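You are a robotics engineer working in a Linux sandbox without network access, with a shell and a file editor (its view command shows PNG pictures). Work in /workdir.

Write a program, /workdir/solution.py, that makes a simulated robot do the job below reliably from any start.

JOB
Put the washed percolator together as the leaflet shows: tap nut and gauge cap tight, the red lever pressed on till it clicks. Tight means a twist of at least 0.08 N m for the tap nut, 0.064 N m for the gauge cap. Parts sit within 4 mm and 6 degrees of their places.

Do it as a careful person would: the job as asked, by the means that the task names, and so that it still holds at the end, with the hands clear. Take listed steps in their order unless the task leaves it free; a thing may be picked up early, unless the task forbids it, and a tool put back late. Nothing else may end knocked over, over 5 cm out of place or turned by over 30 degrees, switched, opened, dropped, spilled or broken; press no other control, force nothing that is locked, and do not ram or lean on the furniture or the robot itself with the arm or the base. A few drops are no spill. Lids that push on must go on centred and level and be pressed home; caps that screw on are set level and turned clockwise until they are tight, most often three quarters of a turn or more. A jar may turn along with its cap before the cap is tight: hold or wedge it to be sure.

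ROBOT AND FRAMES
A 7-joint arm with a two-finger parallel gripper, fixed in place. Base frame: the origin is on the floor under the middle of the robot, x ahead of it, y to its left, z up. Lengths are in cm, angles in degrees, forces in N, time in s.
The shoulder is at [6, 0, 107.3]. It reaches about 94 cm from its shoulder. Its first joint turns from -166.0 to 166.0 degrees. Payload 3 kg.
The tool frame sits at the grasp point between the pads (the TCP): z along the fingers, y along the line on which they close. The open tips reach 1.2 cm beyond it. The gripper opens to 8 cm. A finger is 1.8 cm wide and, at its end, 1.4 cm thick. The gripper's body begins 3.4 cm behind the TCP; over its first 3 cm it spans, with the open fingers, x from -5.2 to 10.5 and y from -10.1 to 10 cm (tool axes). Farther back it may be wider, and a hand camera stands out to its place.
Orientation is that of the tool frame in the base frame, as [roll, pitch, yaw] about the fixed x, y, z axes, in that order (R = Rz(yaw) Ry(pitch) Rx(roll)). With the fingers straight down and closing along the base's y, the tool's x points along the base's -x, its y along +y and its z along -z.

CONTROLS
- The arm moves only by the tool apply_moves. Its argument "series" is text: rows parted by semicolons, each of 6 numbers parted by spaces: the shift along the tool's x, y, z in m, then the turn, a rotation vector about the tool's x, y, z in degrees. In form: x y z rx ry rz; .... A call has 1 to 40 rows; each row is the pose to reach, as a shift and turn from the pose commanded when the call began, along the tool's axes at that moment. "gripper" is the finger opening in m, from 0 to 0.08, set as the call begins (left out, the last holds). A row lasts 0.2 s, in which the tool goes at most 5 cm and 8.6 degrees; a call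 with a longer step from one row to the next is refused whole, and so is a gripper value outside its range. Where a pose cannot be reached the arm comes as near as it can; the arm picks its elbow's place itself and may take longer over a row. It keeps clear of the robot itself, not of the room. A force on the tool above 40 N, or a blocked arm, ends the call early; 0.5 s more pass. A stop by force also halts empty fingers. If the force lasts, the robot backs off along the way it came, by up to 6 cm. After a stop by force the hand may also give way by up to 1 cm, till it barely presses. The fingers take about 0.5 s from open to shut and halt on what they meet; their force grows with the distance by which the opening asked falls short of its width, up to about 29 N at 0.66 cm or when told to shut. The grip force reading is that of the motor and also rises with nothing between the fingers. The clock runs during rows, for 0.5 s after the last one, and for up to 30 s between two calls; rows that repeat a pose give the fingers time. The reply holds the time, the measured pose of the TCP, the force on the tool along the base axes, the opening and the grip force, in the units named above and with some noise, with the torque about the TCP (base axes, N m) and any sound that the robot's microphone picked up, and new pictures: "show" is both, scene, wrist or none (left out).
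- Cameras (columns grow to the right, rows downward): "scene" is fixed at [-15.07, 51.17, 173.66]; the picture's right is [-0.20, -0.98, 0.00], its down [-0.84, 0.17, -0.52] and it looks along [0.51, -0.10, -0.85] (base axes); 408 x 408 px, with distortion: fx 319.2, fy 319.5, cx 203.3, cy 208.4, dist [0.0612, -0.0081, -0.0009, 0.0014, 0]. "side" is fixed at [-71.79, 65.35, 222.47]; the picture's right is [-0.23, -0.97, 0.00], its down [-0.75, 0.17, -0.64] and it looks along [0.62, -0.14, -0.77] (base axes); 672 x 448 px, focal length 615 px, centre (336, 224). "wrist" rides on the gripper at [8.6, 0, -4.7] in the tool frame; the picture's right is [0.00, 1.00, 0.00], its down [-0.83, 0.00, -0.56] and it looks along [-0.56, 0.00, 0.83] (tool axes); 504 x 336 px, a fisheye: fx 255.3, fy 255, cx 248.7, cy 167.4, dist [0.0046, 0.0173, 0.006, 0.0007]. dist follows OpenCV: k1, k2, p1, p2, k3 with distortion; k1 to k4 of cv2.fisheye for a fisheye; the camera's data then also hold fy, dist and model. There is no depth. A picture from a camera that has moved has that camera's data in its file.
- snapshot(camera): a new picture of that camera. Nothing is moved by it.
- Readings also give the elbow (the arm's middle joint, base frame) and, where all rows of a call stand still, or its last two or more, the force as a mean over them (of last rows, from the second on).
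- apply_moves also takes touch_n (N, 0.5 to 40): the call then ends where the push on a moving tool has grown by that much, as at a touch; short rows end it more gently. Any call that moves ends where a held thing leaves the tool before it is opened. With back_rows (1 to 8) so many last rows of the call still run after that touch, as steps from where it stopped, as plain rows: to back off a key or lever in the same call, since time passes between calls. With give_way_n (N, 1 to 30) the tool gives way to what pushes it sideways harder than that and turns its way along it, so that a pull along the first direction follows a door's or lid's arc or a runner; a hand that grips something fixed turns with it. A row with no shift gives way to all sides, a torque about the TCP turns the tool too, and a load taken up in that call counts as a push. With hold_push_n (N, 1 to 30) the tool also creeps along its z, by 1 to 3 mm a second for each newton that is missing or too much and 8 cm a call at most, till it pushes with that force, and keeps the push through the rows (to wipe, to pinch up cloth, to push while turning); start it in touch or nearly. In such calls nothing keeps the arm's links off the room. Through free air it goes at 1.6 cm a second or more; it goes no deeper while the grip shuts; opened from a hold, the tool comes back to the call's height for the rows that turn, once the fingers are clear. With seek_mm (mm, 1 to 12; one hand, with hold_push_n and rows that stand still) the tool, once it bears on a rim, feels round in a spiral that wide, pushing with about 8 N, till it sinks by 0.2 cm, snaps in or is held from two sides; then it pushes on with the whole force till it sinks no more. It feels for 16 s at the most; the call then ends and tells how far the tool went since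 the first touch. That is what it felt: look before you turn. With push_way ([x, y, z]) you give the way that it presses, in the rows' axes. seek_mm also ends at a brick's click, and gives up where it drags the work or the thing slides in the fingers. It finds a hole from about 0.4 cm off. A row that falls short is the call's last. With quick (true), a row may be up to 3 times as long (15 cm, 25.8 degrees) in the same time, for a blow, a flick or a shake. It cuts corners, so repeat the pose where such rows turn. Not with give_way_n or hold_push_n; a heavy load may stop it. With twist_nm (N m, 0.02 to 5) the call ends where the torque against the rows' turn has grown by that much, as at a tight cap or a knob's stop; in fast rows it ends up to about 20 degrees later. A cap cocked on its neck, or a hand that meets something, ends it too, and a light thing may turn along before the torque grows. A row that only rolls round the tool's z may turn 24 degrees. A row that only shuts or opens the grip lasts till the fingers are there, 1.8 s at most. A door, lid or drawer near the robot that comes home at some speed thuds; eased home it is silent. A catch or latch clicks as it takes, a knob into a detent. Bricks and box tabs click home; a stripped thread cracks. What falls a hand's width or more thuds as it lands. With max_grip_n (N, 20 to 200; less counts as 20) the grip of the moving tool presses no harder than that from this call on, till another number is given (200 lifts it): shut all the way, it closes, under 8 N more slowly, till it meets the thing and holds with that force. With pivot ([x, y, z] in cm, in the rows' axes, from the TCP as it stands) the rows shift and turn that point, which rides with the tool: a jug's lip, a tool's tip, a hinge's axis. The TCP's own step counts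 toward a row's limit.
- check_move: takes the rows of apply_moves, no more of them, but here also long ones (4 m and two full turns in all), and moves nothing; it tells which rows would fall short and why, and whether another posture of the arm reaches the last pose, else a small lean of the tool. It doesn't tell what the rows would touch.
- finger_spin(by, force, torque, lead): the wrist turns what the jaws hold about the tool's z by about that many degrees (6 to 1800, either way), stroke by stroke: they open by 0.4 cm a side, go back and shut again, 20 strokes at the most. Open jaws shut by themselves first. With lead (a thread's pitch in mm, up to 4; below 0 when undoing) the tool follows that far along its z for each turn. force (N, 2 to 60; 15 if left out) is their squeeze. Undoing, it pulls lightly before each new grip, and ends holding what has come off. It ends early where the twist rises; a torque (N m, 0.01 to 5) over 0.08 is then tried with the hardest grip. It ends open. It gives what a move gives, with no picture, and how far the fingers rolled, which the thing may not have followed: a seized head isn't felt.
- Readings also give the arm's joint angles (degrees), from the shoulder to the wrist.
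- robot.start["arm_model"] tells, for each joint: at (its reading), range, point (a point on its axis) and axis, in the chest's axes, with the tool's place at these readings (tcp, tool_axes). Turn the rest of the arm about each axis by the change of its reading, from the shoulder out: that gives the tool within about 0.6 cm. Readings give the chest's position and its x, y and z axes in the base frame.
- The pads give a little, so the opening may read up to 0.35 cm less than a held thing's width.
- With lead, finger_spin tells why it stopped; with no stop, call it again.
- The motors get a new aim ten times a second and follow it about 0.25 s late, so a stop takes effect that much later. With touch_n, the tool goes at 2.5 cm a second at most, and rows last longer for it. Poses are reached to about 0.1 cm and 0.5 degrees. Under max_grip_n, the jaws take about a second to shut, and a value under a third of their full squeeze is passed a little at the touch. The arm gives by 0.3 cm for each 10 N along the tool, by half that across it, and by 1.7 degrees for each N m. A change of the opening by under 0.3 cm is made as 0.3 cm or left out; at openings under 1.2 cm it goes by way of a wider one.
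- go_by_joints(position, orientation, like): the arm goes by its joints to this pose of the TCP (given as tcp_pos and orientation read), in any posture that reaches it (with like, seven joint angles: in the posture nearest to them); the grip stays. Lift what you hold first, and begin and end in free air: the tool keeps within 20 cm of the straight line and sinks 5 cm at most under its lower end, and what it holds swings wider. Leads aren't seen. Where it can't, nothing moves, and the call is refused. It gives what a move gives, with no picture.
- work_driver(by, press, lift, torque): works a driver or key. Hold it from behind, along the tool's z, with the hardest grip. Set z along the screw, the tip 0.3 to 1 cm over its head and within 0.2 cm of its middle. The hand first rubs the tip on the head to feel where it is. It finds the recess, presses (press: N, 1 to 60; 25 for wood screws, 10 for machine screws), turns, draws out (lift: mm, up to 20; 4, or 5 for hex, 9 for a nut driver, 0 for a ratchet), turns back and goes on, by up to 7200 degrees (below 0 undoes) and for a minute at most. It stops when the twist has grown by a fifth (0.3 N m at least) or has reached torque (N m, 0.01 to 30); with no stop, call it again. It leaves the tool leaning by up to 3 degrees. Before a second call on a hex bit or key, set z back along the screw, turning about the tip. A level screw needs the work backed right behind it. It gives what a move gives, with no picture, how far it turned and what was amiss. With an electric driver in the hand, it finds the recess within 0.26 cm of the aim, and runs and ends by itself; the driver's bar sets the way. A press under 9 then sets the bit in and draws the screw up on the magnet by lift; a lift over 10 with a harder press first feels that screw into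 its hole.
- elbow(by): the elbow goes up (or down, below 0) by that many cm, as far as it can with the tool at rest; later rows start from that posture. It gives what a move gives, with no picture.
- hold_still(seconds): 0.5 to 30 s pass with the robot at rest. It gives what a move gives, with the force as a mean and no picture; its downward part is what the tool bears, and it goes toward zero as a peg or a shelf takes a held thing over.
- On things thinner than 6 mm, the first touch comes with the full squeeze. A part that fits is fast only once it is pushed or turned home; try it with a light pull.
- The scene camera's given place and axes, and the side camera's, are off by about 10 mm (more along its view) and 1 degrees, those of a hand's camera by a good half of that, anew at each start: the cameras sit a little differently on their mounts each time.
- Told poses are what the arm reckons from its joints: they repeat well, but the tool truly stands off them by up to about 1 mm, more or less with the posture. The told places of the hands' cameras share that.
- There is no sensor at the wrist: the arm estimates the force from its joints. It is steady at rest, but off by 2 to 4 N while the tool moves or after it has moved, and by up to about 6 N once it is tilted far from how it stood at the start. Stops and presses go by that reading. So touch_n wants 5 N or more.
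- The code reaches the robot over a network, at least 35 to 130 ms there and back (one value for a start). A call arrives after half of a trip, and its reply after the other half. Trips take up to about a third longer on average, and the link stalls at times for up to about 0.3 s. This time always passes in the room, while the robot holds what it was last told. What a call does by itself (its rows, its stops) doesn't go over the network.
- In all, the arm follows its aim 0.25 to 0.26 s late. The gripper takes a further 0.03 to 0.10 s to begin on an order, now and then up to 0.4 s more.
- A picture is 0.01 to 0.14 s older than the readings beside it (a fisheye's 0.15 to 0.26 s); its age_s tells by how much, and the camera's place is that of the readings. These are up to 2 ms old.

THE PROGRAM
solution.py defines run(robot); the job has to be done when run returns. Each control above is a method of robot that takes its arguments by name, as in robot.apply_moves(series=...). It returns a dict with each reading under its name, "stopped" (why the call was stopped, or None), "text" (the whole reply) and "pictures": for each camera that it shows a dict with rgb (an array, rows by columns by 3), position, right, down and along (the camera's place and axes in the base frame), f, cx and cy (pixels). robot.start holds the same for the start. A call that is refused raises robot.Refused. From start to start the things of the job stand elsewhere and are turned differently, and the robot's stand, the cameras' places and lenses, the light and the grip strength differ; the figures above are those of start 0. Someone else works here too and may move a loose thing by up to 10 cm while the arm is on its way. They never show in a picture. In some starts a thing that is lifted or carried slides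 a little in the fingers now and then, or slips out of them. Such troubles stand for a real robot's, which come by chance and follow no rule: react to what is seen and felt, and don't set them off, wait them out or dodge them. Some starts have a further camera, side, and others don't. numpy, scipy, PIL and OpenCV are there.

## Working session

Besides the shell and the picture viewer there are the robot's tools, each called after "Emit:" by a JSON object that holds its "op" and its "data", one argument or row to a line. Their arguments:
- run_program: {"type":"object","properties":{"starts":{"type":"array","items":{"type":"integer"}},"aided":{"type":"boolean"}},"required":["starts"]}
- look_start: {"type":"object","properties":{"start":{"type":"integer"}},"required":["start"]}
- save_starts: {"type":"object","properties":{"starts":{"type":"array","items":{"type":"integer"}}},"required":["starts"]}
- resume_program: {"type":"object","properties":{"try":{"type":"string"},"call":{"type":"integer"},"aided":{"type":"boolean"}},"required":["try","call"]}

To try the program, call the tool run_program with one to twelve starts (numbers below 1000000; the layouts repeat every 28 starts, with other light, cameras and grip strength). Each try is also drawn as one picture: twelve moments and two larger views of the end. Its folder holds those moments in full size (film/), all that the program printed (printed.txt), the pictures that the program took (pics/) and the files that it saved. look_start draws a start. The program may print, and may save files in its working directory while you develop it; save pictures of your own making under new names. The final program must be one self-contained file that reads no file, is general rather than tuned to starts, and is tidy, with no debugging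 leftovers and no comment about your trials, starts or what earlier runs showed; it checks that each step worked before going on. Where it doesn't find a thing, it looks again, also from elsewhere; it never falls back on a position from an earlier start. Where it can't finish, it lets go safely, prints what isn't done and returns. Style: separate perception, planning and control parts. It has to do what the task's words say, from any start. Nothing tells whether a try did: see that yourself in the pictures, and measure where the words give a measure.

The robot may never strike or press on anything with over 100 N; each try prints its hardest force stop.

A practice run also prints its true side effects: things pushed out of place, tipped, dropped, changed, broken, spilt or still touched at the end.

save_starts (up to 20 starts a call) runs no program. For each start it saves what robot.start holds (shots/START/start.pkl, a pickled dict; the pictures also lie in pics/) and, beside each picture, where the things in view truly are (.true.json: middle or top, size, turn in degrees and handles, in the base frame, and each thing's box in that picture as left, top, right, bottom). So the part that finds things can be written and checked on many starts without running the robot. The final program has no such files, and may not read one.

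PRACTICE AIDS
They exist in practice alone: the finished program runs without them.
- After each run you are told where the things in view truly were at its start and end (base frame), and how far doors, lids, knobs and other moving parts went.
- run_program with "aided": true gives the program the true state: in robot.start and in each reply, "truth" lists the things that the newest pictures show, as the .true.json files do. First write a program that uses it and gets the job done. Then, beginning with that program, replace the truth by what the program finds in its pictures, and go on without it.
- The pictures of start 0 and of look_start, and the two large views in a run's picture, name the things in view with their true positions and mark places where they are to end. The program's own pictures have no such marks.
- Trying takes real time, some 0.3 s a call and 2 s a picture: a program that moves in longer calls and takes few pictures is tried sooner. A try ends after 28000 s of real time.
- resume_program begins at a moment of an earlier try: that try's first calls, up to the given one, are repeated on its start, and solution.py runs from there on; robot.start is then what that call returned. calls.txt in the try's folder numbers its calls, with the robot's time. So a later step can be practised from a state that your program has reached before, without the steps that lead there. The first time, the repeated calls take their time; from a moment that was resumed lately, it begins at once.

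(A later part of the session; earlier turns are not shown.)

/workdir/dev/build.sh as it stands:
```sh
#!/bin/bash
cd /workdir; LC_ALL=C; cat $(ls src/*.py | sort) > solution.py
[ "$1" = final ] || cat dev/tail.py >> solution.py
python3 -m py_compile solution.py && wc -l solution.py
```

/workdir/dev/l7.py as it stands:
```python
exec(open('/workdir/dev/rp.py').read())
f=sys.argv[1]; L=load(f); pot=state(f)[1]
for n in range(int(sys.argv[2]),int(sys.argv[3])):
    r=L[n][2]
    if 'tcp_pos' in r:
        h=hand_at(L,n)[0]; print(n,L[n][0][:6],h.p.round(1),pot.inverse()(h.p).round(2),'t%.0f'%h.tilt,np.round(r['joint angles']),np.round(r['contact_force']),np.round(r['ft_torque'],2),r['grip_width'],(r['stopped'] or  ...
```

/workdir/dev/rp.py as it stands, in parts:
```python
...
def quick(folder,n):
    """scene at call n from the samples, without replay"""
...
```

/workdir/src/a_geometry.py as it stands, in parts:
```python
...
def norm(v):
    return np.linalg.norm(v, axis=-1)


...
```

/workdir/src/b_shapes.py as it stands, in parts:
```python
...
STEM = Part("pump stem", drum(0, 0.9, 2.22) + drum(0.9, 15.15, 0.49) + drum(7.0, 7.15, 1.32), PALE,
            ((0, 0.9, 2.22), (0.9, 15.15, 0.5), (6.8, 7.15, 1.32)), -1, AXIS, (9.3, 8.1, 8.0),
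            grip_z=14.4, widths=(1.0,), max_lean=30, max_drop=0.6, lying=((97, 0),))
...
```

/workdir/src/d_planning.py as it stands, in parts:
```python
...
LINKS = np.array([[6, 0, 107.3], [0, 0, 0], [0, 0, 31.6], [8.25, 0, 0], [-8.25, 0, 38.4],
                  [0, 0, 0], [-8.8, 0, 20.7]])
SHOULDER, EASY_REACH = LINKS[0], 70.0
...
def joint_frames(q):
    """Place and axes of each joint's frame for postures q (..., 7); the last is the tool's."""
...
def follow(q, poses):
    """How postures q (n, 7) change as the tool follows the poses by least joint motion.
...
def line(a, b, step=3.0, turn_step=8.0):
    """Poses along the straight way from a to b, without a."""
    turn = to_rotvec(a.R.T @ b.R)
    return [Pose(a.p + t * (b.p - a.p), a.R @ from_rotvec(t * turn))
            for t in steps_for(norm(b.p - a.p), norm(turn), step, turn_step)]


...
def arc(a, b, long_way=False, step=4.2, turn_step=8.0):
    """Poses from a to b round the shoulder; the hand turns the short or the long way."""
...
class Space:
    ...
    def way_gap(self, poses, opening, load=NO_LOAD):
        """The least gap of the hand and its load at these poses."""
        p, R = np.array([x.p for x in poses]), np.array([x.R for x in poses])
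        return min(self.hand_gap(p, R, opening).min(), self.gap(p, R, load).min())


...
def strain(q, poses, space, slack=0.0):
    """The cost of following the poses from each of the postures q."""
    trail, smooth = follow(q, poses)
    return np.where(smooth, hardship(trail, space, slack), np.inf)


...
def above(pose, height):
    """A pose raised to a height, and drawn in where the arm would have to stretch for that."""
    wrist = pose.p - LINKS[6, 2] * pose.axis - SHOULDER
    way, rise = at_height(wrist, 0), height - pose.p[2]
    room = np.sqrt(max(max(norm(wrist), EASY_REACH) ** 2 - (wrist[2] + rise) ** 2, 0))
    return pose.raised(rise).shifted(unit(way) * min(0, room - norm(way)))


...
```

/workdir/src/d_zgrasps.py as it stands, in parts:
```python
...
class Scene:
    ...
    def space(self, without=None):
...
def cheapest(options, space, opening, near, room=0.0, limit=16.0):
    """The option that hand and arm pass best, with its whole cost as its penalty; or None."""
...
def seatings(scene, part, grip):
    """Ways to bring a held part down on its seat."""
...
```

View /workdir/runs/022_start17/film.png

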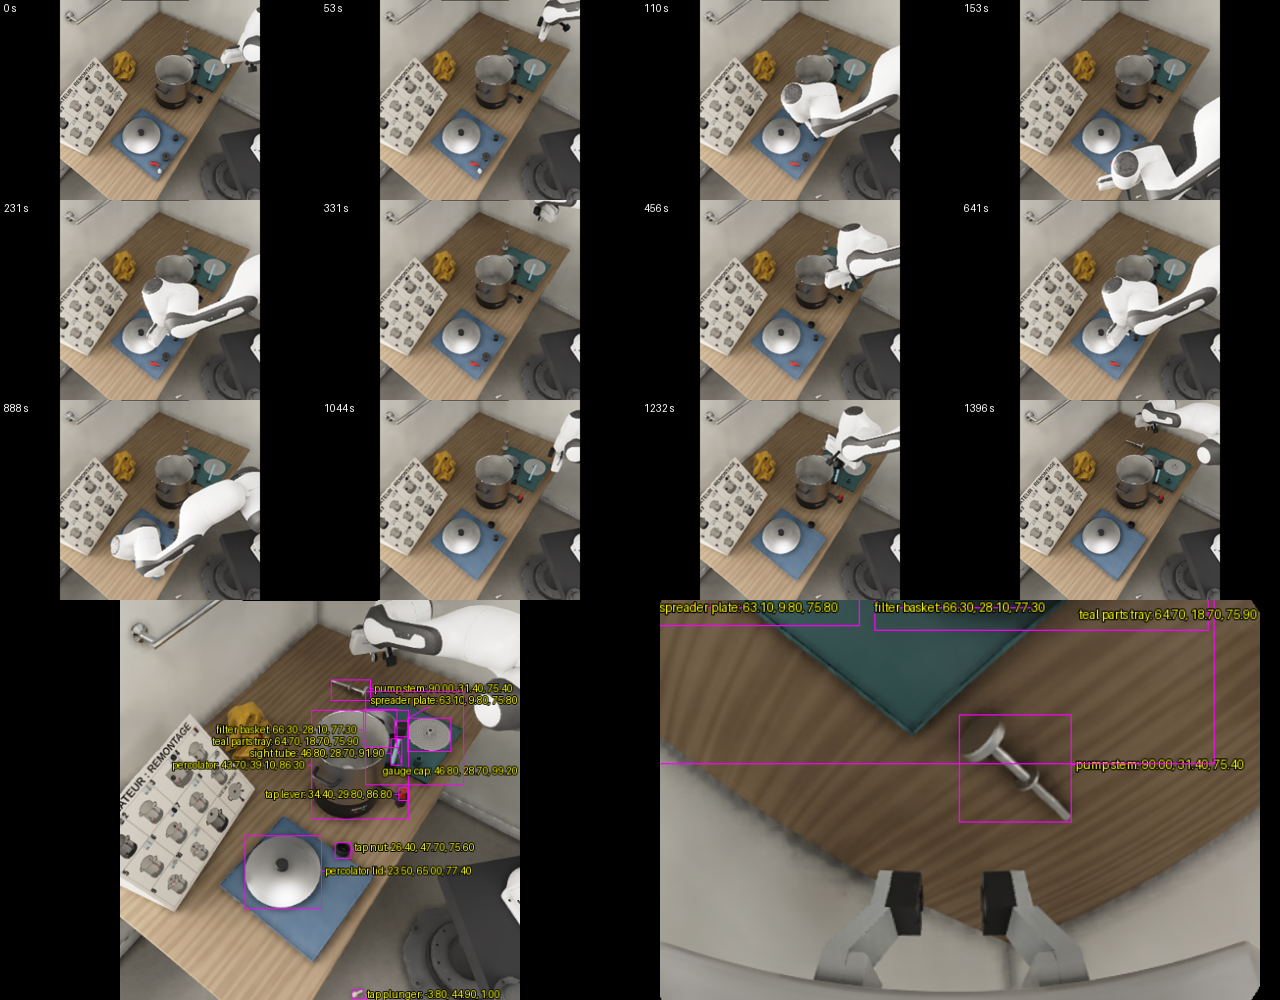

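```bash
cd /workdir && cat src/d_planning.py
```

```text
# ======================================================================================
# Planning: arm model, free space and routes
# ======================================================================================

LINKS = np.array([[6, 0, 107.3], [0, 0, 0], [0, 0, 31.6], [8.25, 0, 0], [-8.25, 0, 38.4],
                  [0, 0, 0], [-8.8, 0, 20.7]])
SHOULDER, EASY_REACH = LINKS[0], 70.0
JOINT_MIN = np.array([-164.0, -99, -164, 6, -164, -33, -209])
JOINT_MAX = np.array([164.0, 99, 164, 174, 164, 179, 119])

# Balls (x, y, z, radius) that cover the arm, by the number of the joint that carries them.
LINK_BALLS = {
    3: np.array([[0, 0, 0, 7.5], [-8.25, 0, 10, 6.5]]),
    4: np.array([[0, 4.5, 0, 5.5], [0, 8, 0, 5.2], [0, 8.5, -6, 4], [0, 7.5, -11, 4],
                 [0, 4, -16, 5.2], [0, 0, -21, 6], [0, 0, -26, 6]]),
    5: np.array([[0, 0, 0, 5.4], [-4.4, 0, 0, 5], [-8.8, 0, -4, 5.2], [-8.8, 0, 1.5, 5]]),
    6: np.array([[0, 0, -13.7, 4.8], [0, -4.5, -12.7, 3], [0, -7.2, -12.2, 2.5]]),
}
HAND_BALLS = np.array(
    [[x, y, -5.0, 1.6] for x in (-1.6, 0, 1.6) for y in np.linspace(-8.6, 8.6, 13)]
    + [[x, y, -8.4, 1.6] for x in (-1.6, 1.6) for y in np.linspace(-8.6, 8.6, 7)]
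    + [[x, y, z, r] for y in (-1.1, 1.1) for x, z, r in
       ((-4.5, -5.1, 0.8), (-4.5, -7, 0.8), (8.3, -5.4, 1.1), (9.9, -7.4, 1.2), (6.5, -6.5, 1.3))])
FINGER_BALLS = np.array([[x, y, z, 0.6] for x in (-0.5, 0.5) for y in (0.5, 1.0) for z in (0.8, -0.1)]
                        + [[0, 0.9, -0.8, 1.0], [0, 1.35, -1.8, 1.1], [0, 1.7, -3.1, 1.2]])
NO_LOAD = np.zeros((0, 4))
LINK_MARGIN, HAND_MARGIN, JOINT_MARGIN = 0.9, 0.25, 4.0


def joint_frames(q):
    """Place and axes of each joint's frame for postures q (..., 7); the last is the tool's."""
    p, R, frames = 0, np.broadcast_to(np.eye(3), q.shape[:-1] + (3, 3)), []
    for i, link in enumerate(LINKS):
        p = p + R @ link
        R = R @ spin(2 - i % 2, q[..., i])
        frames.append((p, R))
    return frames


def postures(pose, step=2.0):
    """All postures that reach a pose, sampled along the last joint's range."""
    q7 = np.arange(JOINT_MIN[6], JOINT_MAX[6], step)
    R6 = pose.R @ spin(2, -q7)
    reach = pose.p - R6 @ LINKS[6] - SHOULDER
    upper, fore = LINKS[2] + LINKS[3], LINKS[4]
    with np.errstate(invalid="ignore"):
        bend = np.arccos((norm(reach) ** 2 - upper @ upper - fore @ fore)
                         / (2 * norm(upper) * norm(fore)))
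        q4 = np.degrees(np.arctan2(upper[0], upper[2]) - np.arctan2(fore[0], fore[2]) + bend)
        in_fore, in_wrist = spin(1, -q4) @ upper + fore, np.einsum("nji,nj->ni", R6, reach)
        roll = np.degrees(np.arcsin(-in_wrist[:, 1] / in_fore[:, 0]))
    found = []
    for q5 in (roll, 180 - roll):
        q6 = np.degrees(np.arctan2(in_fore[:, 0] * np.cos(np.radians(q5)), in_fore[:, 2])
                        - np.arctan2(in_wrist[:, 0], in_wrist[:, 2]))
        M = R6 @ spin(1, -q6) @ spin(2, -q5) @ spin(1, -q4)
        for s in (1, -1):
            q1, q3 = azimuth(s * M[:, :, 2]), azimuth(s * M[:, 2] * [-1, 1, 1])
            q2 = s * np.degrees(np.arccos(np.clip(M[:, 2, 2], -1, 1)))
            found.append(np.stack([q1, q2, q3, q4, q5, q6, q7], 1))
    q = np.concatenate(found)
    q = (q[np.isfinite(q).all(1)] - JOINT_MIN) % 360 + JOINT_MIN
    return q[joint_room(q) > JOINT_MARGIN]


def joint_room(q):
    return np.minimum(q - JOINT_MIN, JOINT_MAX - q).min(-1)


def awkwardness(q):
    """Grows as the elbow leaves the top, the shoulder twists or a joint nears its end."""
    frames = joint_frames(q)
    reach, elbow = unit(frames[4][0] - SHOULDER), frames[3][0] - SHOULDER
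    side = unit(np.cross(UP, reach))
    swivel = np.degrees(np.arctan2((elbow * side).sum(-1), (elbow * np.cross(reach, side)).sum(-1)))
    return (np.abs(swivel) / 30) ** 2 + (q[..., 2] / 70) ** 2 + 5 * np.maximum(0, 1 - joint_room(q) / 28) ** 2


def follow(q, poses):
    """How postures q (n, 7) change as the tool follows the poses by least joint motion.

    Returns the postures (poses, n, 7) and whether each kept up smoothly.
    """
    trail, smooth = [], np.ones(len(q), bool)
    for pose in poses:
        before = q
        for _ in range(3):
            frames = joint_frames(q)
            p, R = frames[-1]
            axes = np.stack([F[:, :, 2 - i % 2] for i, (_, F) in enumerate(frames)], 1)
            arms = np.stack([p - origin for origin, _ in frames], 1) / 100
            J = np.concatenate([np.cross(axes, arms), axes], 2)
            error = np.concatenate([(pose.p - p) / 100,
                                    np.cross(R, pose.R, axisa=1, axisb=0).sum(1) / 2], 1)
            gain = np.linalg.solve(J.transpose(0, 2, 1) @ J + 1e-5 * np.eye(6), error[..., None])
            q = q + np.degrees((J @ gain)[..., 0])
        smooth &= (norm(error) < 0.002) & (np.abs(q - before).max(1) < 25)
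        trail.append(q)
    return np.array(trail), smooth


def steps_for(length, turn, step, turn_step):
    """Shares of a way, in rows that start and end gently."""
    needed, count = max(length / step, turn / turn_step), 1
    while True:
        k = np.arange(count)
        sizes = np.minimum(1, np.minimum(k + 1, count - k) / 2.5)
        if sizes.sum() >= needed:
            return np.cumsum(sizes) / sizes.sum()
        count += 1


def line(a, b, step=3.0, turn_step=8.0):
    """Poses along the straight way from a to b, without a."""
    turn = to_rotvec(a.R.T @ b.R)
    return [Pose(a.p + t * (b.p - a.p), a.R @ from_rotvec(t * turn))
            for t in steps_for(norm(b.p - a.p), norm(turn), step, turn_step)]


def polyline(a, stations):
    return [pose for u, v in zip([a, *stations], stations) for pose in line(u, v)]


def arc(a, b, long_way=False, step=4.2, turn_step=8.0):
    """Poses from a to b round the shoulder; the hand turns the short or the long way."""
    (ra, za), (rb, zb) = [(norm((x.p - SHOULDER)[:2]), x.p[2]) for x in (a, b)]
    start = azimuth(a.p - SHOULDER)
    sweep = wrap(azimuth(b.p - SHOULDER) - start)
    turn = to_rotvec(a.R.T @ spin(2, -sweep) @ b.R)
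    if long_way:
        turn = turn - 360 * unit(turn)
    length = norm([np.radians(sweep) * max(ra, rb), rb - ra, zb - za])
    return [Pose(at_height(SHOULDER + (ra + t * (rb - ra)) * heading(start + t * sweep),
                           za + t * (zb - za)),
                 spin(2, t * sweep) @ a.R @ from_rotvec(t * turn))
            for t in steps_for(length, norm(turn) + abs(sweep), step, turn_step)]


class Space:
    """The table top, the upright, maybe hollow, posts (x, y, inner, outer, top) on it,
    and the poses at which the hand has had no luck."""

    def __init__(self, floor, posts=(), unlucky=()):
        self.floor, self.posts, self.unlucky = floor, np.array(posts, float).reshape(-1, 5), unlucky

    def failures_at(self, hand):
        return sum(norm(x.p - hand.p) < 1.5 and norm(to_rotvec(x.R.T @ hand.R)) < 20 for x in self.unlucky)

    def gap(self, p, R, balls, floor=True):
        """The least gap of balls that ride on frames p (..., 3), R (..., 3, 3)."""
        centres = balls[:, :3] @ np.swapaxes(R, -1, -2) + p[..., None, :]
        x, y, z = (centres[..., k, None] for k in range(3))
        px, py, inner, outer, top = self.posts.T
        distance = np.hypot(x - px, y - py)
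        across, above = np.maximum(distance - outer, np.where(inner > 0, inner - distance, -9)), z - top
        gap = (np.hypot(np.maximum(across, 0), np.maximum(above, 0))
               + np.minimum(np.maximum(across, above), 0)).min(-1, initial=99.0)
        if floor:
            gap = np.minimum(gap, centres[..., 2] - self.floor)
        return (gap - balls[:, 3]).min(-1, initial=99.0)

    def hand_gap(self, p, R, opening):
        finger = FINGER_BALLS + [0, opening / 2, 0, 0]
        fingers = np.concatenate([finger, finger * [1, -1, 1, 1]])
        return np.minimum(self.gap(p, R, HAND_BALLS) - HAND_MARGIN, self.gap(p, R, fingers, False))

    def link_gap(self, q):
        frames = joint_frames(q)
        return np.min([self.gap(*frames[i], balls) for i, balls in LINK_BALLS.items()], 0) - LINK_MARGIN

    def way_gap(self, poses, opening, load=NO_LOAD):
        """The least gap of the hand and its load at these poses."""
        p, R = np.array([x.p for x in poses]), np.array([x.R for x in poses])
        return min(self.hand_gap(p, R, opening).min(), self.gap(p, R, load).min())


def hardship(trail, space, slack=0.0):
    """A cost for each trail of postures (steps, n, 7); infinite where it isn't free."""
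    gap = space.link_gap(trail).min(0)
    cost = awkwardness(trail).max(0) + np.maximum(0, 3 - gap)
    return np.where((gap > -slack) & (joint_room(trail).min(0) > JOINT_MARGIN - 6 * slack), cost, np.inf)


def strain(q, poses, space, slack=0.0):
    """The cost of following the poses from each of the postures q."""
    trail, smooth = follow(q, poses)
    return np.where(smooth, hardship(trail, space, slack), np.inf)


def best_posture(stations, space, near=None):
    """The posture at the first station from which the others are passed best, and its cost."""
    q = postures(stations[0])
    q = q[awkwardness(q) < 14]
    if not len(q):
        return None, np.inf
    q = q[::1 + len(q) // 40]
    cost = strain(q, [stations[0], *polyline(stations[0], stations[1:])], space)
    best = np.argmin(cost if near is None else cost + np.abs(q - near).max(1) / 150)
    return q[best], cost[best]


@dataclass
class Route:
    """Legs of rows, then maybe a move by the joints to a (pose, posture) and rows to the goal."""
    legs: list
    goal: Pose
    by_joints: tuple = None


def above(pose, height):
    """A pose raised to a height, and drawn in where the arm would have to stretch for that."""
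    wrist = pose.p - LINKS[6, 2] * pose.axis - SHOULDER
    way, rise = at_height(wrist, 0), height - pose.p[2]
    room = np.sqrt(max(max(norm(wrist), EASY_REACH) ** 2 - (wrist[2] + rise) ** 2, 0))
    return pose.raised(rise).shifted(unit(way) * min(0, room - norm(way)))


def swings(q, rise, stations, space, opening, load, limit):
    """Yields the route, if it is free, that rises by rows and goes by the joints to the stations."""
    if np.isfinite(strain(q[None], rise, space, slack=0.6)[0]):
        lifted = follow(q[None], rise)[0][-1, 0]
        posture, cost = best_posture(stations, space, lifted)
        if cost < limit:
            swing = np.linspace(lifted, posture, 25)
            poses = [Pose(*x) for x in zip(*joint_frames(swing)[-1])]
            room = np.clip(space.way_gap(poses[:1], opening, load) - 0.2, 0.5, 2)
            if space.way_gap(poses, opening, load) > room and space.link_gap(swing).min() > 0.5:
                yield Route([rise], stations[1], (stations[0], posture))


def routes(q, start, stations, space, opening, load):
    """Yields routes to the first station after which the others can be passed, lowest first."""
    goal, onward = stations[0], polyline(stations[0], stations[1:])
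    limit = best_posture(stations, space)[1] + 1.5
    top = max(start.p[2], goal.p[2])
    for height in (None, top, top + 3, top + 7, top + 12, top + 18, top + 26, top + 34):
        a, b = [x if height is None else above(x, height) for x in (start, goal)]
        rise, sink = line(start, a), line(b, goal)
        if space.way_gap(rise + sink, opening, load) < min(0.4, space.way_gap([start, goal], opening, load) - 0.1):
            continue
        for long_way in (False, True):
            across = arc(a, b, long_way)
            if space.way_gap(across, opening, load) < 0.6:
                continue
            trail, smooth = follow(q[None], rise + across + sink)
            if (smooth[0] and np.isfinite(hardship(trail, space)[0])
                    and strain(trail[-1], [goal, *onward], space)[0] < limit):
                yield Route([leg for leg in (rise, across, sink) if len(leg) > 1 or leg is across], goal)
        if height is not None:
            yield from swings(q, rise, [b, *stations], space, opening, load, limit)


def ways_out(q, start, space, opening, load):
    """Yields routes from a cramped posture to an easy one higher up."""
    turns = [start.R] + [hand_pose(AXIS, azimuth(SHOULDER - start.p) + turn).R for turn in (0, 60, -60)]
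    for limit, lift, height, R in product((1.5, 8), (10, 5, 2, 0), (18, 30), turns):
        goal = above(Pose(start.p, R), start.p[2] + height)
        yield from swings(q, line(start, above(start, start.p[2] + lift)), [goal, goal], space, opening, load, limit)
```

```bash
cd /workdir && cat src/d_zgrasps.py; cat dev/rp.py | head -80; python3 dev/l7.py runs/022_start17 505 524 | cut -c1-200
```

```text
# ======================================================================================
# Planning: what is known of the table, where to look from, and how to take and set a part
# ======================================================================================

LEFT, FRONT, RIGHT = 1, 0, -1
# For each side of the pot: its middle in the pot's frame, its reach, and the camera's distance.
SIDES = {LEFT: ((11, -31, 0), 26, 34), FRONT: ((14, 0, 0), 22, 36), RIGHT: ((-2, 32, 0), 30, 40)}
# Posts in the pot's frame: wall, tap and its pipe, gauge and its bracket, handles, and the
# stretch of table with the leaflet, which the arm stays out of.
POT_POSTS = np.array([(0, 0, 9.7, 10.1, RIM_Z), (*TAP[:2], 0, 1.65, TAP_Z), (13.5, 0, 0, 1.5, 11.4),
                      (*GAUGE[:2], 0, 1.2, RIM_Z), (*(0.83 * GAUGE[:2]), 0, 1.2, RIM_Z - 0.6),
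                      *((x, y, 0, 1.9, 22.5) for x in (-2.2, 0, 2.2) for y in (-12.2, 12.2)),
                      (-52, -31, 0, 32, 34)])
STROKE = 44.0    # the hand turns this far beside the pot's wall


def balls(part):
    """Balls (x, y, z, radius) that cover a part, in its own frame."""
    cover = []
    for bottom, top, radius in part.bulk:
        size = min(radius, 1.1)
        ends = np.clip([bottom + size / 2, top - size / 2], bottom, top)
        for z in np.linspace(*ends, int((top - bottom) / 1.5) + 2):
            rim = (radius - size) * (spokes(0)[::2 if radius > 3 else 7] if radius > size else AXIS[None])
            cover += [(x, y, z, size) for x, y, _ in rim]
    return np.array(cover)


def moved_balls(cover, pose):
    return np.column_stack([pose(cover[:, :3]), cover[:, 3]])


class Scene:
    """Where the pot and the parts were last seen, and which parts are fitted."""

    def __init__(self):
        self.pot, self.held = None, None
        self.poses, self.last_seen, self.fitted, self.fixtures, self.unlucky = {}, {}, [], [], []

    @property
    def table(self):
        return self.pot.p[2]

    @property
    def front(self):
        return azimuth(self.pot.R[:, 0])

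    def move_pot(self, pot):
        for part in self.fitted:
            self.poses[part] = pot @ self.pot.inverse() @ self.poses[part]
        self.pot = pot

    def seat(self, part, height):
        """The place of a part's foot at a height on its way home."""
        if part in (BASKET, PLATE):
            return at_height(self.poses[STEM](STEM.length * UP), self.table + height)
        return self.pot(part.site + height * UP)

    def with_parts(self, shape):
        """A shape in the pot's frame together with the parts that are fitted."""
        return sum((part.shape.moved(self.pot.inverse() @ self.poses[part]) for part in self.fitted), shape)

    def assembly(self):
        return self.with_parts(POT).moved(self.pot)

    def open_spots(self, part, centre, reach, step):
        """Spots at the heights of table and tray that neither the pot nor another part takes."""
        spots = grid(at_height(centre, self.table), reach, step, (0, TRAY_FLOOR))
        free = level_distance(spots, self.pot.p) > 10
        for other, pose in self.poses.items():
            if other.radius > part.radius and pose.tilt < 30:
                free &= level_distance(spots, pose.p) > other.radius
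        return spots[free]

    def space(self, without=None):
        posts = [(*self.pot([x, y, 0])[:2], inner, outer, self.table + top)
                 for x, y, inner, outer, top in POT_POSTS] + self.fixtures
        for part, pose in self.poses.items():
            if part is without:
                continue
            if pose.tilt < 5:
                posts += [(*pose(top * UP)[:2], 0, radius, pose.p[2] + top) for _, top, radius in part.bulk]
            else:
                posts += [(x, y, 0, r, z + r) for x, y, z, r in moved_balls(balls(part), pose)]
        unseen = [part.length for part in PARTS if part not in self.poses and part is not self.held]
        return Space(self.table + TRAY_LIP + max(unseen, default=0), posts, self.unlucky)


@dataclass
class Option:
    """Stations for the hand, which works at the second, and what speaks against them."""
    penalty: float
    stations: list
    span: float = 0    # the part's width between the fingers, where it isn't the usual one
    posture: np.ndarray = None

    def opening(self, usual):
        return self.span + PLAY if self.span else usual

    @property
    def hand(self):
        return self.stations[1]


def cheapest(options, space, opening, near, room=0.0, limit=16.0):
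    """The option that hand and arm pass best, with its whole cost as its penalty; or None."""
    best = None
    for option in sorted(options, key=lambda option: option.penalty):
        if option.penalty > limit - 0.5:
            break
        gap = space.way_gap([option.stations[0], *polyline(option.stations[0], option.stations[1:])],
                            option.opening(opening))
        if gap > room:
            q, cost = best_posture(option.stations, space, near)
            if q is not None:
                cost += option.penalty + max(0, room + 1 - gap) + np.abs(q - near).max() / 200
                cost += 2 * max(map(space.failures_at, option.stations))
                if cost < limit:
                    best, limit = Option(cost, option.stations, option.span, q), cost
    return best


def viewpoints(mount, target, distance, facing, lean, screen):
    """Hand poses from which the camera looks at a target that the screen doesn't hide."""
    for extra, more_lean, turn in product((0, 3, 6, 10, 15), (0, 15, -15, 30, -30), (0, -20, 20, -45, 45)):
        hand = hand_pose(AXIS, facing + turn, lean + more_lean)
        hand = hand.shifted(target - (hand @ mount)((distance + extra) * UP))
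        camera = hand @ mount
        if screen.entry(camera.p, camera.axis) > distance + extra - 2:
            yield Option(extra / 3 + abs(more_lean) / 20 + abs(turn) / 20, [hand])


def approach(hand, penalty, span=0):
    """Comes in along the fingers, and leaves straight up."""
    return Option(penalty, [hand.shifted(-4.5 * hand.axis).raised(1 + hand.axis[2]), hand, hand.raised(5)], span)


def standing_holds(part, pose, max_lean, keyed):
    """Lists of ways to take a standing part; all in one list give the same hold on it."""
    facings = range(0, 360, 15 if part.round else 180 if keyed else 90)
    for lean, short in product((0, -5, 5, -10, 10, -15, 15, -22, 22, -30, 30, -37, 37, -45, 45), (0, 0.5)):
        if abs(lean) <= max_lean and (abs(lean) >= 22 or not short):
            hands = [pose @ hand_pose((part.grip_z + short / 2) * UP, facing, lean) for facing in facings]
            yield [approach(hand.shifted(-short * hand.axis), abs(lean) / 8 + 4 * short) for hand in hands]


def end_holds(part, pose):
    """Ways to take a lying part from its top end, leaning far enough to stand it up."""
    point = pose(part.grip_z * UP)
    point[2] = max(point[2], part.lowest(pose) + 1.65)
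    for lean in (52, 48, 44):
        yield [approach(hand_pose(point, azimuth(-pose.axis), -lean), (52 - lean) / 8)]


def waist_holds(part, pose):
    """Ways to take a lying part from above: across its thickest piece or, if short, by its ends."""
    for span, lean, turn in product((0, part.length) if part.length < 6 else (0,), (0, -20, -35, -48), (0, 180)):
        point = pose(part.middle if span or part.length > 6 else np.mean(part.bulk[0][:2]) * UP)
        point[2] = max(point[2], part.lowest(pose) + 1.45 - lean / 200)
        facing = azimuth(pose.axis) + turn + 90 * bool(span)
        yield [approach(hand_pose(point, facing, lean), abs(lean) / 10 + 3 * bool(span), span)]


def placing(grip, foot, facing, ease=0.0):
    """The hand's pose that stands a held part on its foot, short of upright by `ease`."""
    R = spin(2, facing - facing_of(grip.inverse())) @ grip.R.T @ spin(1, ease)
    return Pose(foot - R @ grip.p, R)


def seat_facings(part):
    """How the hand may be turned from the pot's front as it works on a part's seat."""
    return {NUT: [STROKE / 2], LEVER: [0, 180]}.get(part, range(0, 360, 15))


def retakes(scene, part, pose):
    """Ways to take hold of a part again that stands on its seat."""
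    for facing in seat_facings(part):
        yield approach(hand_pose(pose(part.grip_z * UP), scene.front + facing), 0)


def seatings(scene, part, grip):
    """Ways to bring a held part down on its seat."""
    entry, release, _ = part.heights
    for drop, facing in product(np.arange(0, part.max_drop + 0.1, 0.3), seat_facings(part)):
        hand = placing(grip, scene.seat(part, release + drop), scene.front + facing)
        stations = [hand.raised(max(entry, 0 if part.site.any() else RIM_Z - 1) + 3 - release - drop), hand]
        if part is NUT:
            stations.append(Pose(hand.p, hand.R @ spin(2, STROKE)).raised(-0.7))
        yield Option(2 * drop, stations + stations[:1])


def standings(part, grip, spots):
    """Ways to stand a held part on one of the spots; a squat one rights itself from a tilt."""
    leans = angle_between(-grip.axis, UP) > 30 and part.length < 6
    for (rank, spot), facing, ease in product(enumerate(spots), range(0, 360, 30), (0, 4, 8, 12) if leans else (0,)):
        hand = placing(grip, spot, facing, ease)
        hand = hand.raised(spot[2] - part.lowest(hand @ grip))
        yield Option(rank / 8 + ease / 3, [hand.raised(4), hand, hand.shifted(-4 * hand.axis).raised(1)])


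def layings(part, pose, grip, spots, space, near):
    """Ways to lay a part that was taken at a pose on one of the spots, ready to be taken by its end."""
    for (rank, spot), way in product(enumerate(spots[:4]), range(0, 360, 30)):
        R = spin(2, way) @ spin(1, part.lying[0][0])
        rest = Pose(spot + part.resting(R), R)
        after = cheapest(sum(end_holds(part, rest), []), space, part.opening, near, limit=8)
        if after:
            R = spin(2, way - azimuth(pose.axis)) @ pose.R
            hand = Pose(spot + part.resting(R), R) @ grip.inverse()
            yield Option(rank / 8 + after.penalty, [hand.raised(4), hand, hand.raised(4)])


def plan_transfer(part, pose, holds, places, space, near, limit=24.0):
    """The best pair of options to take a part with one of the holds and to set it; or None."""
    best = None
    for options in sorted(holds, key=lambda options: options[0].penalty):
        take = cheapest(options, space, part.opening, near, limit=min(limit, 16))
        put = take and cheapest(places(take.hand.inverse() @ pose), space, take.opening(part.opening),
                                take.posture, limit=limit - take.penalty)
        if put:
            best, limit = (take, put), take.penalty + put.penalty
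    return best


# replay of a try's log: rp(folder, upto) runs the present code against the logged replies
exec(open('/workdir/dev/v0.py').read())
import json
from PIL import Image
class Done(BaseException): pass
import functools
@functools.lru_cache(64)
def load(folder):
    L=json.load(open(folder+'/log.json'))
    return L
def snaps(folder): return [n for n,x in enumerate(load(folder)) if x[0]=='snapshot']
def pic(folder,L,n):
    n=sorted(int(os.path.basename(x)[:3]) for x in glob.glob(folder+'/pics/*wrist.png'))[1:][snaps(folder).index(n)]
    p=json.load(open('%s/pics/%03d_wrist.json'%(folder,n))); p['rgb']=np.array(Image.open('%s/pics/%03d_wrist.png'%(folder,n)).convert('RGB')); return p
class Replay:
    replay=True
    class Refused(Exception): pass
    def __init__(s,folder,upto=1e9): s.f=folder; s.L=load(folder); s.start=s.L[0][2]; s.n=0; s.upto=upto
    def __getattr__(s,name):
        def call(**k):
            s.n+=1
            if s.n>=len(s.L) or s.n>s.upto or s.L[s.n][0]!=name: print('replay ends at',s.n,name); raise Done()
            r=s.L[s.n][2]
            if not isinstance(r,dict): raise s.Refused(r)
            r=dict(r)
            if name=='snapshot': r['pictures']={'wrist':pic(s.f,s.L,s.n)}
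            return r
        return call
def hand_at(L,n):
    while 'tcp_pos' not in L[n][2]: n-=1
    r=L[n][2]; return Pose(r['tcp_pos'],Rotation.from_euler('xyz',r['orientation'],degrees=True).as_matrix()),r['grip_width']
def vw(folder,L,n,cal): return View(pic(folder,L,n),*hand_at(L,n),cal)
def state(folder):
    S=json.load(open(folder+'/state.json')); P=lambda x:Pose(*x)
    return Calibration(P(S['cal']),tuple(S['gains'])),P(S['pot'])

TOLD=Pose([8.6,0,-4.7],spin(2,90)@spin(0,-34.0))
def vj(folder,n,w,cal=None):
    cal=cal or state(folder)[0]; p=pic(folder,None,n)
    told=Pose(p['position'],Rotation.from_matrix(np.array([p[k] for k in('right','down','along')]).T).as_matrix())
    return View(p,told@TOLD.inverse(),w,cal)
def replay(folder,upto):
    global job
    os.makedirs('/tmp/rp',exist_ok=True); R=Replay(os.path.abspath(folder),upto); job=Job(R)
    try:
        job.eye.survey(); job.eye.take_stock()
        for part in PARTS: job.fit(part)
    except (Done,Trouble) as e: pass
    return job
def quick(folder,n):
    """scene at call n from the samples, without replay"""
    L=load(folder); cal,pot=state(folder); R=Replay(folder); R.start=[x[2] for x in L[:n+1] if 'orientation' in x[2]][-1]; R.n=n; job=Job(R); job.eye.calibration=cal; sc=job.scene; sc.pot=pot
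    job.eye.mount=TOLD@cal.correction
    for s in samples(folder):
        if s['ns'][-1]<=n and (s['q']>.5 or s['kind']=='sight_held'):
            sc.pot=PP(s['pot']); p=BY[s['part']]
            if s['kind']=='sight_held': sc.poses.pop(p,None); job.hold(p,PP(s['pose']))
            else:
                sc.poses[p]=PP(s['pose']); job.hold(None,None)
                if s['kind']=='search_seat' and p not in sc.fitted: sc.fitted.append(p)
    return job
PP=lambda x:Pose(x[0],from_rotvec(x[1])); BY={p.name:p for p in PARTS}
def samples(folder): return json.load(open(folder+'/samples.json'))
505 apply_ [ 46.9  29.3 103.3] [ 9.58  9.52 29.35] t180 [ 54.  -5. -18. 130.  -2.  55.  96.] [ 1. -1. -0.] [ 0.27  0.12 -0.04] 2.88 
506 apply_ [ 47.   29.3 100.9] [ 9.55  9.56 26.97] t180 [ 54.  -3. -18. 132.  -1.  51.  95.] [0. 0. 1.] [0.02 0.16 0.05] 2.88 
507 apply_ [ 47.   29.3 100.9] [ 9.55  9.55 26.97] t180 [ 54.  -3. -18. 132.  -1.  51.  95.] [-1. -2.  3.] [0.13 0.04 0.08] 2.88 stopped in row 4: the force on
508 finger [ 47.   29.3 100.8] [ 9.6   9.57 26.87] t180 [ 47.  -3. -11. 132.  -1.  51.  94.] [-1. -1. -0.] [ 0.2  -0.07 -0.02] 4.49 
509 apply_ [ 47.   29.3 100.8] [ 9.5   9.55 26.89] t180 [ 47.  -3. -11. 132.  -0.  51.  95.] [ 0.  0. -0.] [ 0.07  0.03 -0.02] 4.49 
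510 finger [ 47.   29.2 100.7] [ 9.6   9.62 26.77] t180 [ 41.  -3.  -6. 132.  -0.  51.  95.] [ 0. -0. -1.] [0.14 0.02 0.04] 4.49 
511 apply_ [ 47.   29.3 100.7] [ 9.55  9.53 26.77] t180 [ 42.  -3.  -6. 132.  -0.  50.  94.] [ 0. -1. -0.] [0.16 0.02 0.05] 4.49 
512 finger [ 47.   29.1 100.6] [ 9.67  9.71 26.65] t180 [ 37.  -3.  -2. 132.   0.  50.  94.] [ 0. -0. -0.] [0.26 0.04 0.03] 4.51 
513 apply_ [ 47.   29.4 100.6] [ 9.52  9.53 26.66] t180 [ 37.  -3.  -2. 132.   0.  50.  94.] [ 1. -1.  1.] [0.36 0.02 0.03] 4.51 
514 finger [ 47.   29.1 100.5] [ 9.67  9.74 26.57] t180 [ 33.  -3.   2. 133.   0.  50.  94.] [ 1.  0. -0.] [0.03 0.2  0.08] 4.51 
515 apply_ [ 47.   29.3 100.5] [ 9.56  9.58 26.56] t180 [ 33.  -3.   2. 132.   0.  50.  94.] [ 0. -1. -0.] [ 0.11 -0.05  0.09] 4.51 
516 finger [ 46.9  29.1 100.4] [ 9.75  9.69 26.49] t180 [ 30.  -3.   5. 133.   1.  50.  93.] [1. 0. 1.] [ 0.11  0.13 -0.04] 4.49 
517 apply_ [ 47.   29.3 100.4] [ 9.56  9.57 26.45] t180 [ 30.  -3.   5. 132.   0.  50.  94.] [ 0. -0. -0.] [0.02 0.03 0.07] 4.49 
518 finger [ 46.9  28.8 100.3] [ 9.97  9.9  26.36] t179 [ 27.  -3.   8. 133.   0.  51.  94.] [0. 0. 1.] [ 0.11  0.05 -0.07] 4.51 
519 apply_ [ 47.   29.4 100.3] [ 9.52  9.53 26.37] t180 [ 28.  -3.   8. 133.   0.  50.  94.] [ 0. -1. -0.] [ 0.23 -0.05 -0.04] 4.51 
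520 finger [ 47.1  29.  100.2] [ 9.7   9.83 26.24] t180 [ 29.  -3.   6. 133.   0.  50. -18.] [ 1. -1.  1.] [0.23 0.07 0.01] 4.54 the twist at the wrist rose to
521 apply_ [ 47.   29.3 100.3] [ 9.6   9.57 26.33] t180 [ 25.  -3.  10. 133.   0.  50.  94.] [ 1. -0. -1.] [0.05 0.   0.  ] 4.54 
522 finger [ 47.   29.  100.2] [ 9.73  9.78 26.27] t180 [ 27.  -3.   8. 133.   1.  50. -21.] [ 1. -1.  0.] [ 0.09  0.16 -0.04] 4.54 the twist at the wrist rose to
523 apply_ [ 47.   29.3 100.3] [ 9.53  9.55 26.37] t180 [ 24.  -3.  12. 133.   1.  50.  94.] [ 1.  1. -1.] [-0.06  0.08  0.  ] 4.54 
```

```bash
cd /workdir && for f in runs/01[89]_* runs/02[0-2]_*; do [ -f $f/trace.txt ] && echo "$f: $(awk '/> screw/{s=$3" "$4} s&&/follow_pot/{printf "%s %s %s %s %s | ", s,$3,$4,$5,$7; s=""}' $f/trace.txt)"; done
```

```text
runs/018_start0: tap nut [0.06 -0.05 -0.00] y0 | gauge cap [0.00 0.03 -0.00] y0 | 
runs/018_start1: tap nut [0.14 0.02 -0.00] y0 | gauge cap [0.07 0.02 -0.00] y-0 | 
runs/018_start14: tap nut [0.08 0.01 0.00] y0 | gauge cap [0.00 0.03 0.00] y-0 | 
runs/018_start3: tap nut [0.05 0.07 0.00] y0 | gauge cap [0.13 0.09 -0.00] y-1 | 
runs/019_start16: tap nut [0.14 0.02 0.00] y0 | gauge cap [0.11 0.06 0.00] y-0 | 
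runs/019_start19: tap nut none    | gauge cap [0.03 0.03 -0.00] y-0 | 
runs/019_start24: tap nut [0.14 0.05 -0.00] y-0 | gauge cap [0.02 0.07 -0.00] y-0 | 
runs/019_start27: tap nut [0.07 -0.01 0.00] y0 | gauge cap [0.14 0.13 0.00] y-0 | 
runs/019_start4: tap nut [0.12 0.01 -0.00] y0 | gauge cap [0.02 0.01 -0.00] y0 | 
runs/019_start5: tap nut [0.04 -0.05 0.00] y0 | gauge cap [0.60 0.37 -0.00] y-1 | 
runs/019_start6: tap nut [0.09 0.01 -0.00] y-0 | 
runs/019_start7: tap nut [0.15 0.02 0.00] y-0 | gauge cap [0.07 0.04 0.00] y-0 | 
runs/020_start13: tap nut [0.02 -0.01 0.00] y0 | gauge cap [0.10 0.05 -0.00] y-0 | 
runs/020_start19: tap nut none    | gauge cap [0.03 0.02 -0.00] y-0 | 
runs/020_start20: tap nut none    | gauge cap [0.02 0.03 -0.00] y-0 | 
runs/020_start22: tap nut [0.11 0.02 0.00] y-0 | gauge cap [0.08 0.04 -0.00] y-0 | 
runs/020_start24: tap nut [0.11 0.05 -0.00] y0 | gauge cap [-0.04 0.01 -0.00] y-0 | 
runs/020_start5: tap nut [0.10 0.05 0.00] y0 | gauge cap [0.03 0.04 0.00] y-0 | 
runs/020_start6: tap nut [0.13 0.01 -0.00] y0 | 
runs/020_start8: tap nut [0.15 0.01 0.00] y0 | gauge cap [-0.02 0.04 0.00] y-0 | 
runs/021_start10: tap nut [0.06 0.02 -0.00] y-0 | gauge cap [0.04 0.09 -0.00] y-0 | 
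runs/021_start11: tap nut [0.13 0.01 -0.00] y-0 | gauge cap [0.08 -0.00 -0.00] y-0 | 
runs/021_start12: tap nut [0.11 0.06 0.00] y-0 | gauge cap [0.03 0.04 0.00] y-0 | 
runs/021_start2: tap nut [0.09 -0.04 -0.00] y0 | gauge cap none    | 
runs/021_start6: tap nut [0.12 -0.02 -0.00] y0 | gauge cap [0.06 0.04 -0.00] y-0 | 
runs/021_start9: tap nut [0.08 0.06 -0.00] y0 | gauge cap [0.09 0.08 -0.00] y-0 | 
runs/022_start15: tap nut [0.12 0.00 0.00] y-0 | 
runs/022_start17: gauge cap [0.39 0.45 -0.00] y-1 | 
runs/022_start18: tap nut [0.07 -0.00 0.00] y0 | gauge cap [0.00 0.03 -0.00] y0 | 
runs/022_start2: gauge cap [0.05 0.15 0.00] y-0 | 
```

```bash
cd /workdir && cat > dev/t6.py <<'EOF'
exec(open('/workdir/dev/rp.py').read())
job=quick('runs/022_start17',542); sc,arm=job.scene,job.arm
sc.fitted=[p for p in sc.fitted]
print(sc.held, arm.q, arm.pose.p, norm(arm.pose.p-LINKS[6,2]*arm.pose.axis-SHOULDER), {p.name:np.round(x.p,1) for p,x in sc.poses.items()})
sp=sc.space()
put=cheapest(seatings(sc,STEM,job.grip),sp,STEM.opening,arm.q); print(put.penalty, put.stations[0].p)
start=arm.pose; goal=put.stations[0]; top=max(start.p[2],goal.p[2])
for height in (None, top, top + 3, top + 7, top + 12, top + 18):
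    a, b = [x if height is None else above(x, height) for x in (start, goal)]
    rise, sink = line(start, a), line(b, goal)
    print(height, np.round(a.p,1), sp.way_gap(rise,arm.width,arm.load), sp.way_gap(sink,arm.width,arm.load), sp.way_gap(arc(a,b),arm.width,arm.load), strain(arm.q[None],rise,sp,0.6), follow(arm.q[None],rise)[1], np.round(follow(arm.q[None],rise)[0][-1,0]))
print(sp.way_gap([start],arm.width,arm.load), sp.floor)
EOF
timeout 500 python3 dev/t6.py; python3 dev/l7.py runs/022_start17 533 547 | cut -c1-160
```

```text
Part(name='pump stem', shape=<__main__.Shape object at 0x7f086b8d6510>, tint=((-5, 3), (-2, 2), (70, 999)), bulk=((0, 0.9, 2.22), (0.9, 15.15, 0.5), (6.8, 7.15, 1.32)), side=-1, site=array([0., 0., 0.]), heights=(9.3, 8.1, 8.0), grip_z=14.4, widths=(1.0,), max_lean=30, max_drop=0.6, lying=((97, 0),), round=True) [ 15.7  71.1   8.3  26.3 -10.   78.2  20.2] [84.35 24.74 93.2 ] 80.746445290926 {'percolator lid': array([23.5, 65. , 74.7]), 'tap plunger': array([ 2.9, 58.7, 74.8]), 'spreader plate': array([63. ,  9.7, 74.8]), 'filter basket': array([66.3, 28.1, 74.7]), 'tap nut': array([26.3, 47.5, 76.2]), 'tap lever': array([34.5, 30.2, 86.3]), 'sight tube': array([47.1, 29.6, 83.4]), 'gauge cap': array([46.8, 28.7, 97.6])}
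0.4598025783295618 [ 46.72  42.21 114.9 ]
None [84.4 24.7 93.2] 3.039712982088639 7.795905923243231 -0.6768870979744421 [0.4] [ True] [16. 71.  8. 27. -9. 78. 20.]
114.89625908694772 [ 79.8  23.2 114.9] 4.072868176705194 7.795905923243231 1.2537192601068847 [inf] [False] [16. 54.  7. 25. -7. 97. 19.]
117.89625908694772 [ 78.6  22.9 117.9] 4.0906176240864145 7.795905923243231 4.246336351936597 [inf] [False] [14. 43.  8. 41. -7. 92. 20.]
121.89625908694772 [ 76.9  22.3 121.9] 4.143415254663546 7.795905923243231 8.245605002580243 [inf] [False] [ 16.  53.   9.  17. -10. 106.  19.]
126.89625908694772 [ 74.4  21.5 126.9] 4.126689081667601 7.795905923243231 13.249788612345505 [inf] [False] [ 19.  59.   8.  -4. -11. 120.  18.]
132.89625908694774 [ 70.8  20.3 132.9] 4.1423868456149595 7.795905923243231 18.01470201311823 [inf] [False] [ 16.  42.  12.  18. -12. 116.  19.]
3.039712982088639 75.032
533 apply_ [81.2 25.8 93.1] [-11.42  36.8   19.15] t180 [20. 60. -3. 46.  2. 74. 41.] [ 1. -1.  1.] [ 0.17 -0.08 -0.01] 2.23 
534 apply_ [81.2 25.8 93.1] [-11.42  36.8   19.15] t180 [20. 60. -3. 46.  2. 74. 41.] [ 1. -1.  1.] [ 0.17 -0.09 -0.02] 2.23 
535 go_by_ [84.  24.8 93. ] [-12.68  39.57  19.09] t175 [ 15.  66.   9.  36. -10.  74.  20.] [ 1.  1. -1.] [0.06 0.06 0.1 ] 2.23 
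536 apply_ [84.2 24.7 92.8] [-12.73  39.68  18.86] t175 [ 15.  66.   9.  36. -10.  74.  20.] [ 0. -0.  0.] [0.07 0.05 0.05] 2.23 
538 apply_ [84.1 24.8 92.7] [-12.72  39.63  18.79] t175 [ 15.  67.   9.  34. -10.  74.  20.] [ 0. -0.  1.] [ 0.11  0.01 -0.03] 2.23 
539 apply_ [84.6 24.7 88.3] [-12.99  39.96  14.37] t175 [ 15.  73.   9.  30. -11.  73.  20.] [ 1. -0.  0.] [ 0.07  0.07 -0.04] 2.23 
540 apply_ [84.5 24.8 88.2] [-12.95  39.87  14.26] t175 [ 15.  72.   9.  33. -11.  71.  20.] [ 0.  0. -1.] [ 0.03 -0.02 -0.08] 0.96 
541 apply_ [84.4 24.7 93.2] [-12.85  39.81  19.27] t175 [ 16.  71.   8.  26. -10.  78.  20.] [ 1.  1. -1.] [0.   0.06 0.  ] 0.96 
543 apply_ [83.9 24.6 97.2] [-12.44  39.61  23.28] t175 [17. 66.  3. 29. -5. 80. 19.] [ 2. -1. -2.] [ 0.21  0.22 -0.05] 0.96 
544 apply_ [ 83.3  24.4 101.1] [-11.88  39.29  27.21] t175 [18. 63.  2. 29. -3. 83. 19.] [ 1. -1. -1.] [ 0.21  0.13 -0.06] 0.96 
545 apply_ [ 82.5  24.2 105.1] [-11.18  38.89  31.17] t175 [18. 61.  0. 28. -2. 87. 18.] [ 1.  0. -1.] [0.05 0.09 0.01] 0.96 
546 apply_ [82.7 24.2 89.2] [-11.3   38.96  15.28] t175 [19. 59. -2. 54. -0. 62. 18.] [1. 0. 0.] [0.16 0.15 0.02] 0.96 stopped in row 40: the force o
```

```bash
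cd /workdir && python3 - <<'EOF'
import re
p='src/d_planning.py'; s=open(p).read()
s=s.replace('''SHOULDER, EASY_REACH = LINKS[0], 70.0
JOINT_MIN = np.array([-164.0, -99, -164, 6, -164, -33, -209])''','''SHOULDER, EASY_REACH, FAR_REACH = LINKS[0], 70.0, 76.0
STRETCHED = 29.0    # the elbow's angle where the arm is all but straight
JOINT_MIN = np.array([-164.0, -99, -164, 18, -164, -33, -209])''')
s=s.replace('''        for _ in range(3):
            frames = joint_frames(q)
''','''        for _ in range(3):
            q = np.where(np.arange(7) == 3, np.maximum(q, STRETCHED), q)
            frames = joint_frames(q)
''')
s=s.replace('''            q = q + np.degrees((J @ gain)[..., 0])
''','''            step = np.degrees((J @ gain)[..., 0])
            q = q + step / np.maximum(1, np.abs(step).max(1, keepdims=True) / 18)
''')
s=s.replace('''    room = np.sqrt(max(max(norm(wrist), EASY_REACH) ** 2 - (wrist[2] + rise) ** 2, 0))
''','''    reach = np.clip(norm(wrist), EASY_REACH, max(FAR_REACH, norm(wrist) - 0.3 * rise))
    room = np.sqrt(max(reach ** 2 - (wrist[2] + rise) ** 2, 0))
''')
open(p,'w').write(s)
EOF
dev/build.sh; timeout 500 python3 dev/t6.py | tail -8; cat dev/q1.py; head -20 dev/v0.py
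```

```text
1795 solution.py
0.4598025783295618 [ 46.72  42.21 114.9 ]
None [84.4 24.7 93.2] 3.039712982088639 7.795905923243231 -0.6768870979744421 [inf] [False] [ 16.  70.   8.  28. -10.  77.  20.]
114.89625908694772 [ 74.9  21.7 114.9] 4.072868176705194 7.795905923243231 1.2787416870081465 [0.47] [ True] [10. 30. 12. 67. -8. 79. 22.]
117.89625908694772 [ 73.7  21.3 117.9] 4.0906176240864145 7.795905923243231 4.249363198214148 [0.47] [ True] [ 9. 28. 12. 66. -8. 82. 21.]
121.89625908694772 [ 71.9  20.7 121.9] 4.04659926584119 7.795905923243231 8.246864528018785 [0.48] [ True] [ 9. 24. 13. 65. -7. 87. 21.]
126.89625908694772 [ 69.1  19.8 126.9] 4.045571462296033 7.795905923243231 13.2641173136284 [0.46] [ True] [ 9. 20. 13. 63. -6. 92. 21.]
132.89625908694774 [ 65.2  18.5 132.9] 4.070784646684681 7.795905923243231 17.630982940729204 [0.4] [ True] [ 8. 15. 13. 61. -6. 99. 20.]
3.039712982088639 75.032
exec(open('/workdir/dev/v0.py').read())
near=np.array([16,-20,0,130,0,60,15.])
for s in map(int,sys.argv[1:]):
    t0=time.time(); d=truth(s); sc=Scene(); sc.pot=true_pot(s); out=[]
    for p in PARTS:
        t=d[p.name]; sc.poses[p]=Pose(at_height(t['centre'],t['foot_top_z'][0] if t['tilt']<20 else 74.8),spin(2,t['yaw']))
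    for p in PARTS:
        S=sc.space(p); P=sc.poses[p]
        r=plan_transfer(p,P,standing_holds(p,P,p.max_lean,True),lambda g:seatings(sc,p,g),S,near); tag=''
        if not r:
            spots=[sc.pot([14,-31+k,.8]) for k in (0,5,-5)]; tag='*'
            r=plan_transfer(p,P,standing_holds(p,P,45,False),lambda g:standings(p,g,spots),S,near)
        if r:
            lean=(r[0].hand.inverse()@P).R[2,0]; lean=np.degrees(np.arcsin(r[0].hand.R[2,0]))
            drop=(r[1].hand@r[0].hand.inverse()@P).p[2]-74-p.heights[1]
            out.append('%s%s %.0f/%.0f%s%s'%(tag,p.name.split()[1][:3],r[0].penalty,r[1].penalty,' L%d'%round(-lean) if abs(lean)>1 else '',' d%.1f'%drop if drop>.1 else ''))
        else: out.append(p.name+' NONE')
        sc.poses[p]=Pose(sc.seat(p,p.heights[2]),sc.pot.R); sc.fitted.append(p)
    print(s,' | '.join(out),'%.0fs'%(time.time()-t0),flush=True)
import os; os.environ['OMP_NUM_THREADS']=os.environ['OPENBLAS_NUM_THREADS']='1'
import sys,time,pickle,glob; sys.path.insert(0,'/workdir/dev')
for f in sorted(glob.glob('/workdir/src/*.py')): exec(compile(open(f).read(),f,'exec'))
from data import *
np.set_printoptions(precision=2,suppress=True,linewidth=200)
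def views(s,tags=None,cal=Calibration()):
    o=[]
    for tag,pic,tr,p,R,w in log(s):
        if tags and tag not in tags: continue
        v=View(pic,Pose(p,R),w,cal); v.tag=tag; v.truth={t['name']:t for t in tr}; v.raw=pic['rgb']; o.append(v)
    return o
def true_pot(s):
    P=truth(s)['percolator']; t=P['yaw']-90
    return Pose(at_height(np.array(P['centre'])-4.4*heading(t),74),spin(2,t))
def calibrated(s,tags=None):
    cp,cR,g,p,R=pickle.load(open('/workdir/dev/cal.pkl','rb'))[s]
    return views(s,tags,Calibration(Pose(cp,cR),g)),Pose(p,R)
def overlay(v,items,centre=None,half=None,size=300,gain=1.,mask=False):
    im=np.clip(v.rgb,0,255).astype(np.uint8)
    if mask: im[v.depth.repeat(3,0).repeat(3,1)[:336,:504]<50]//=2
```

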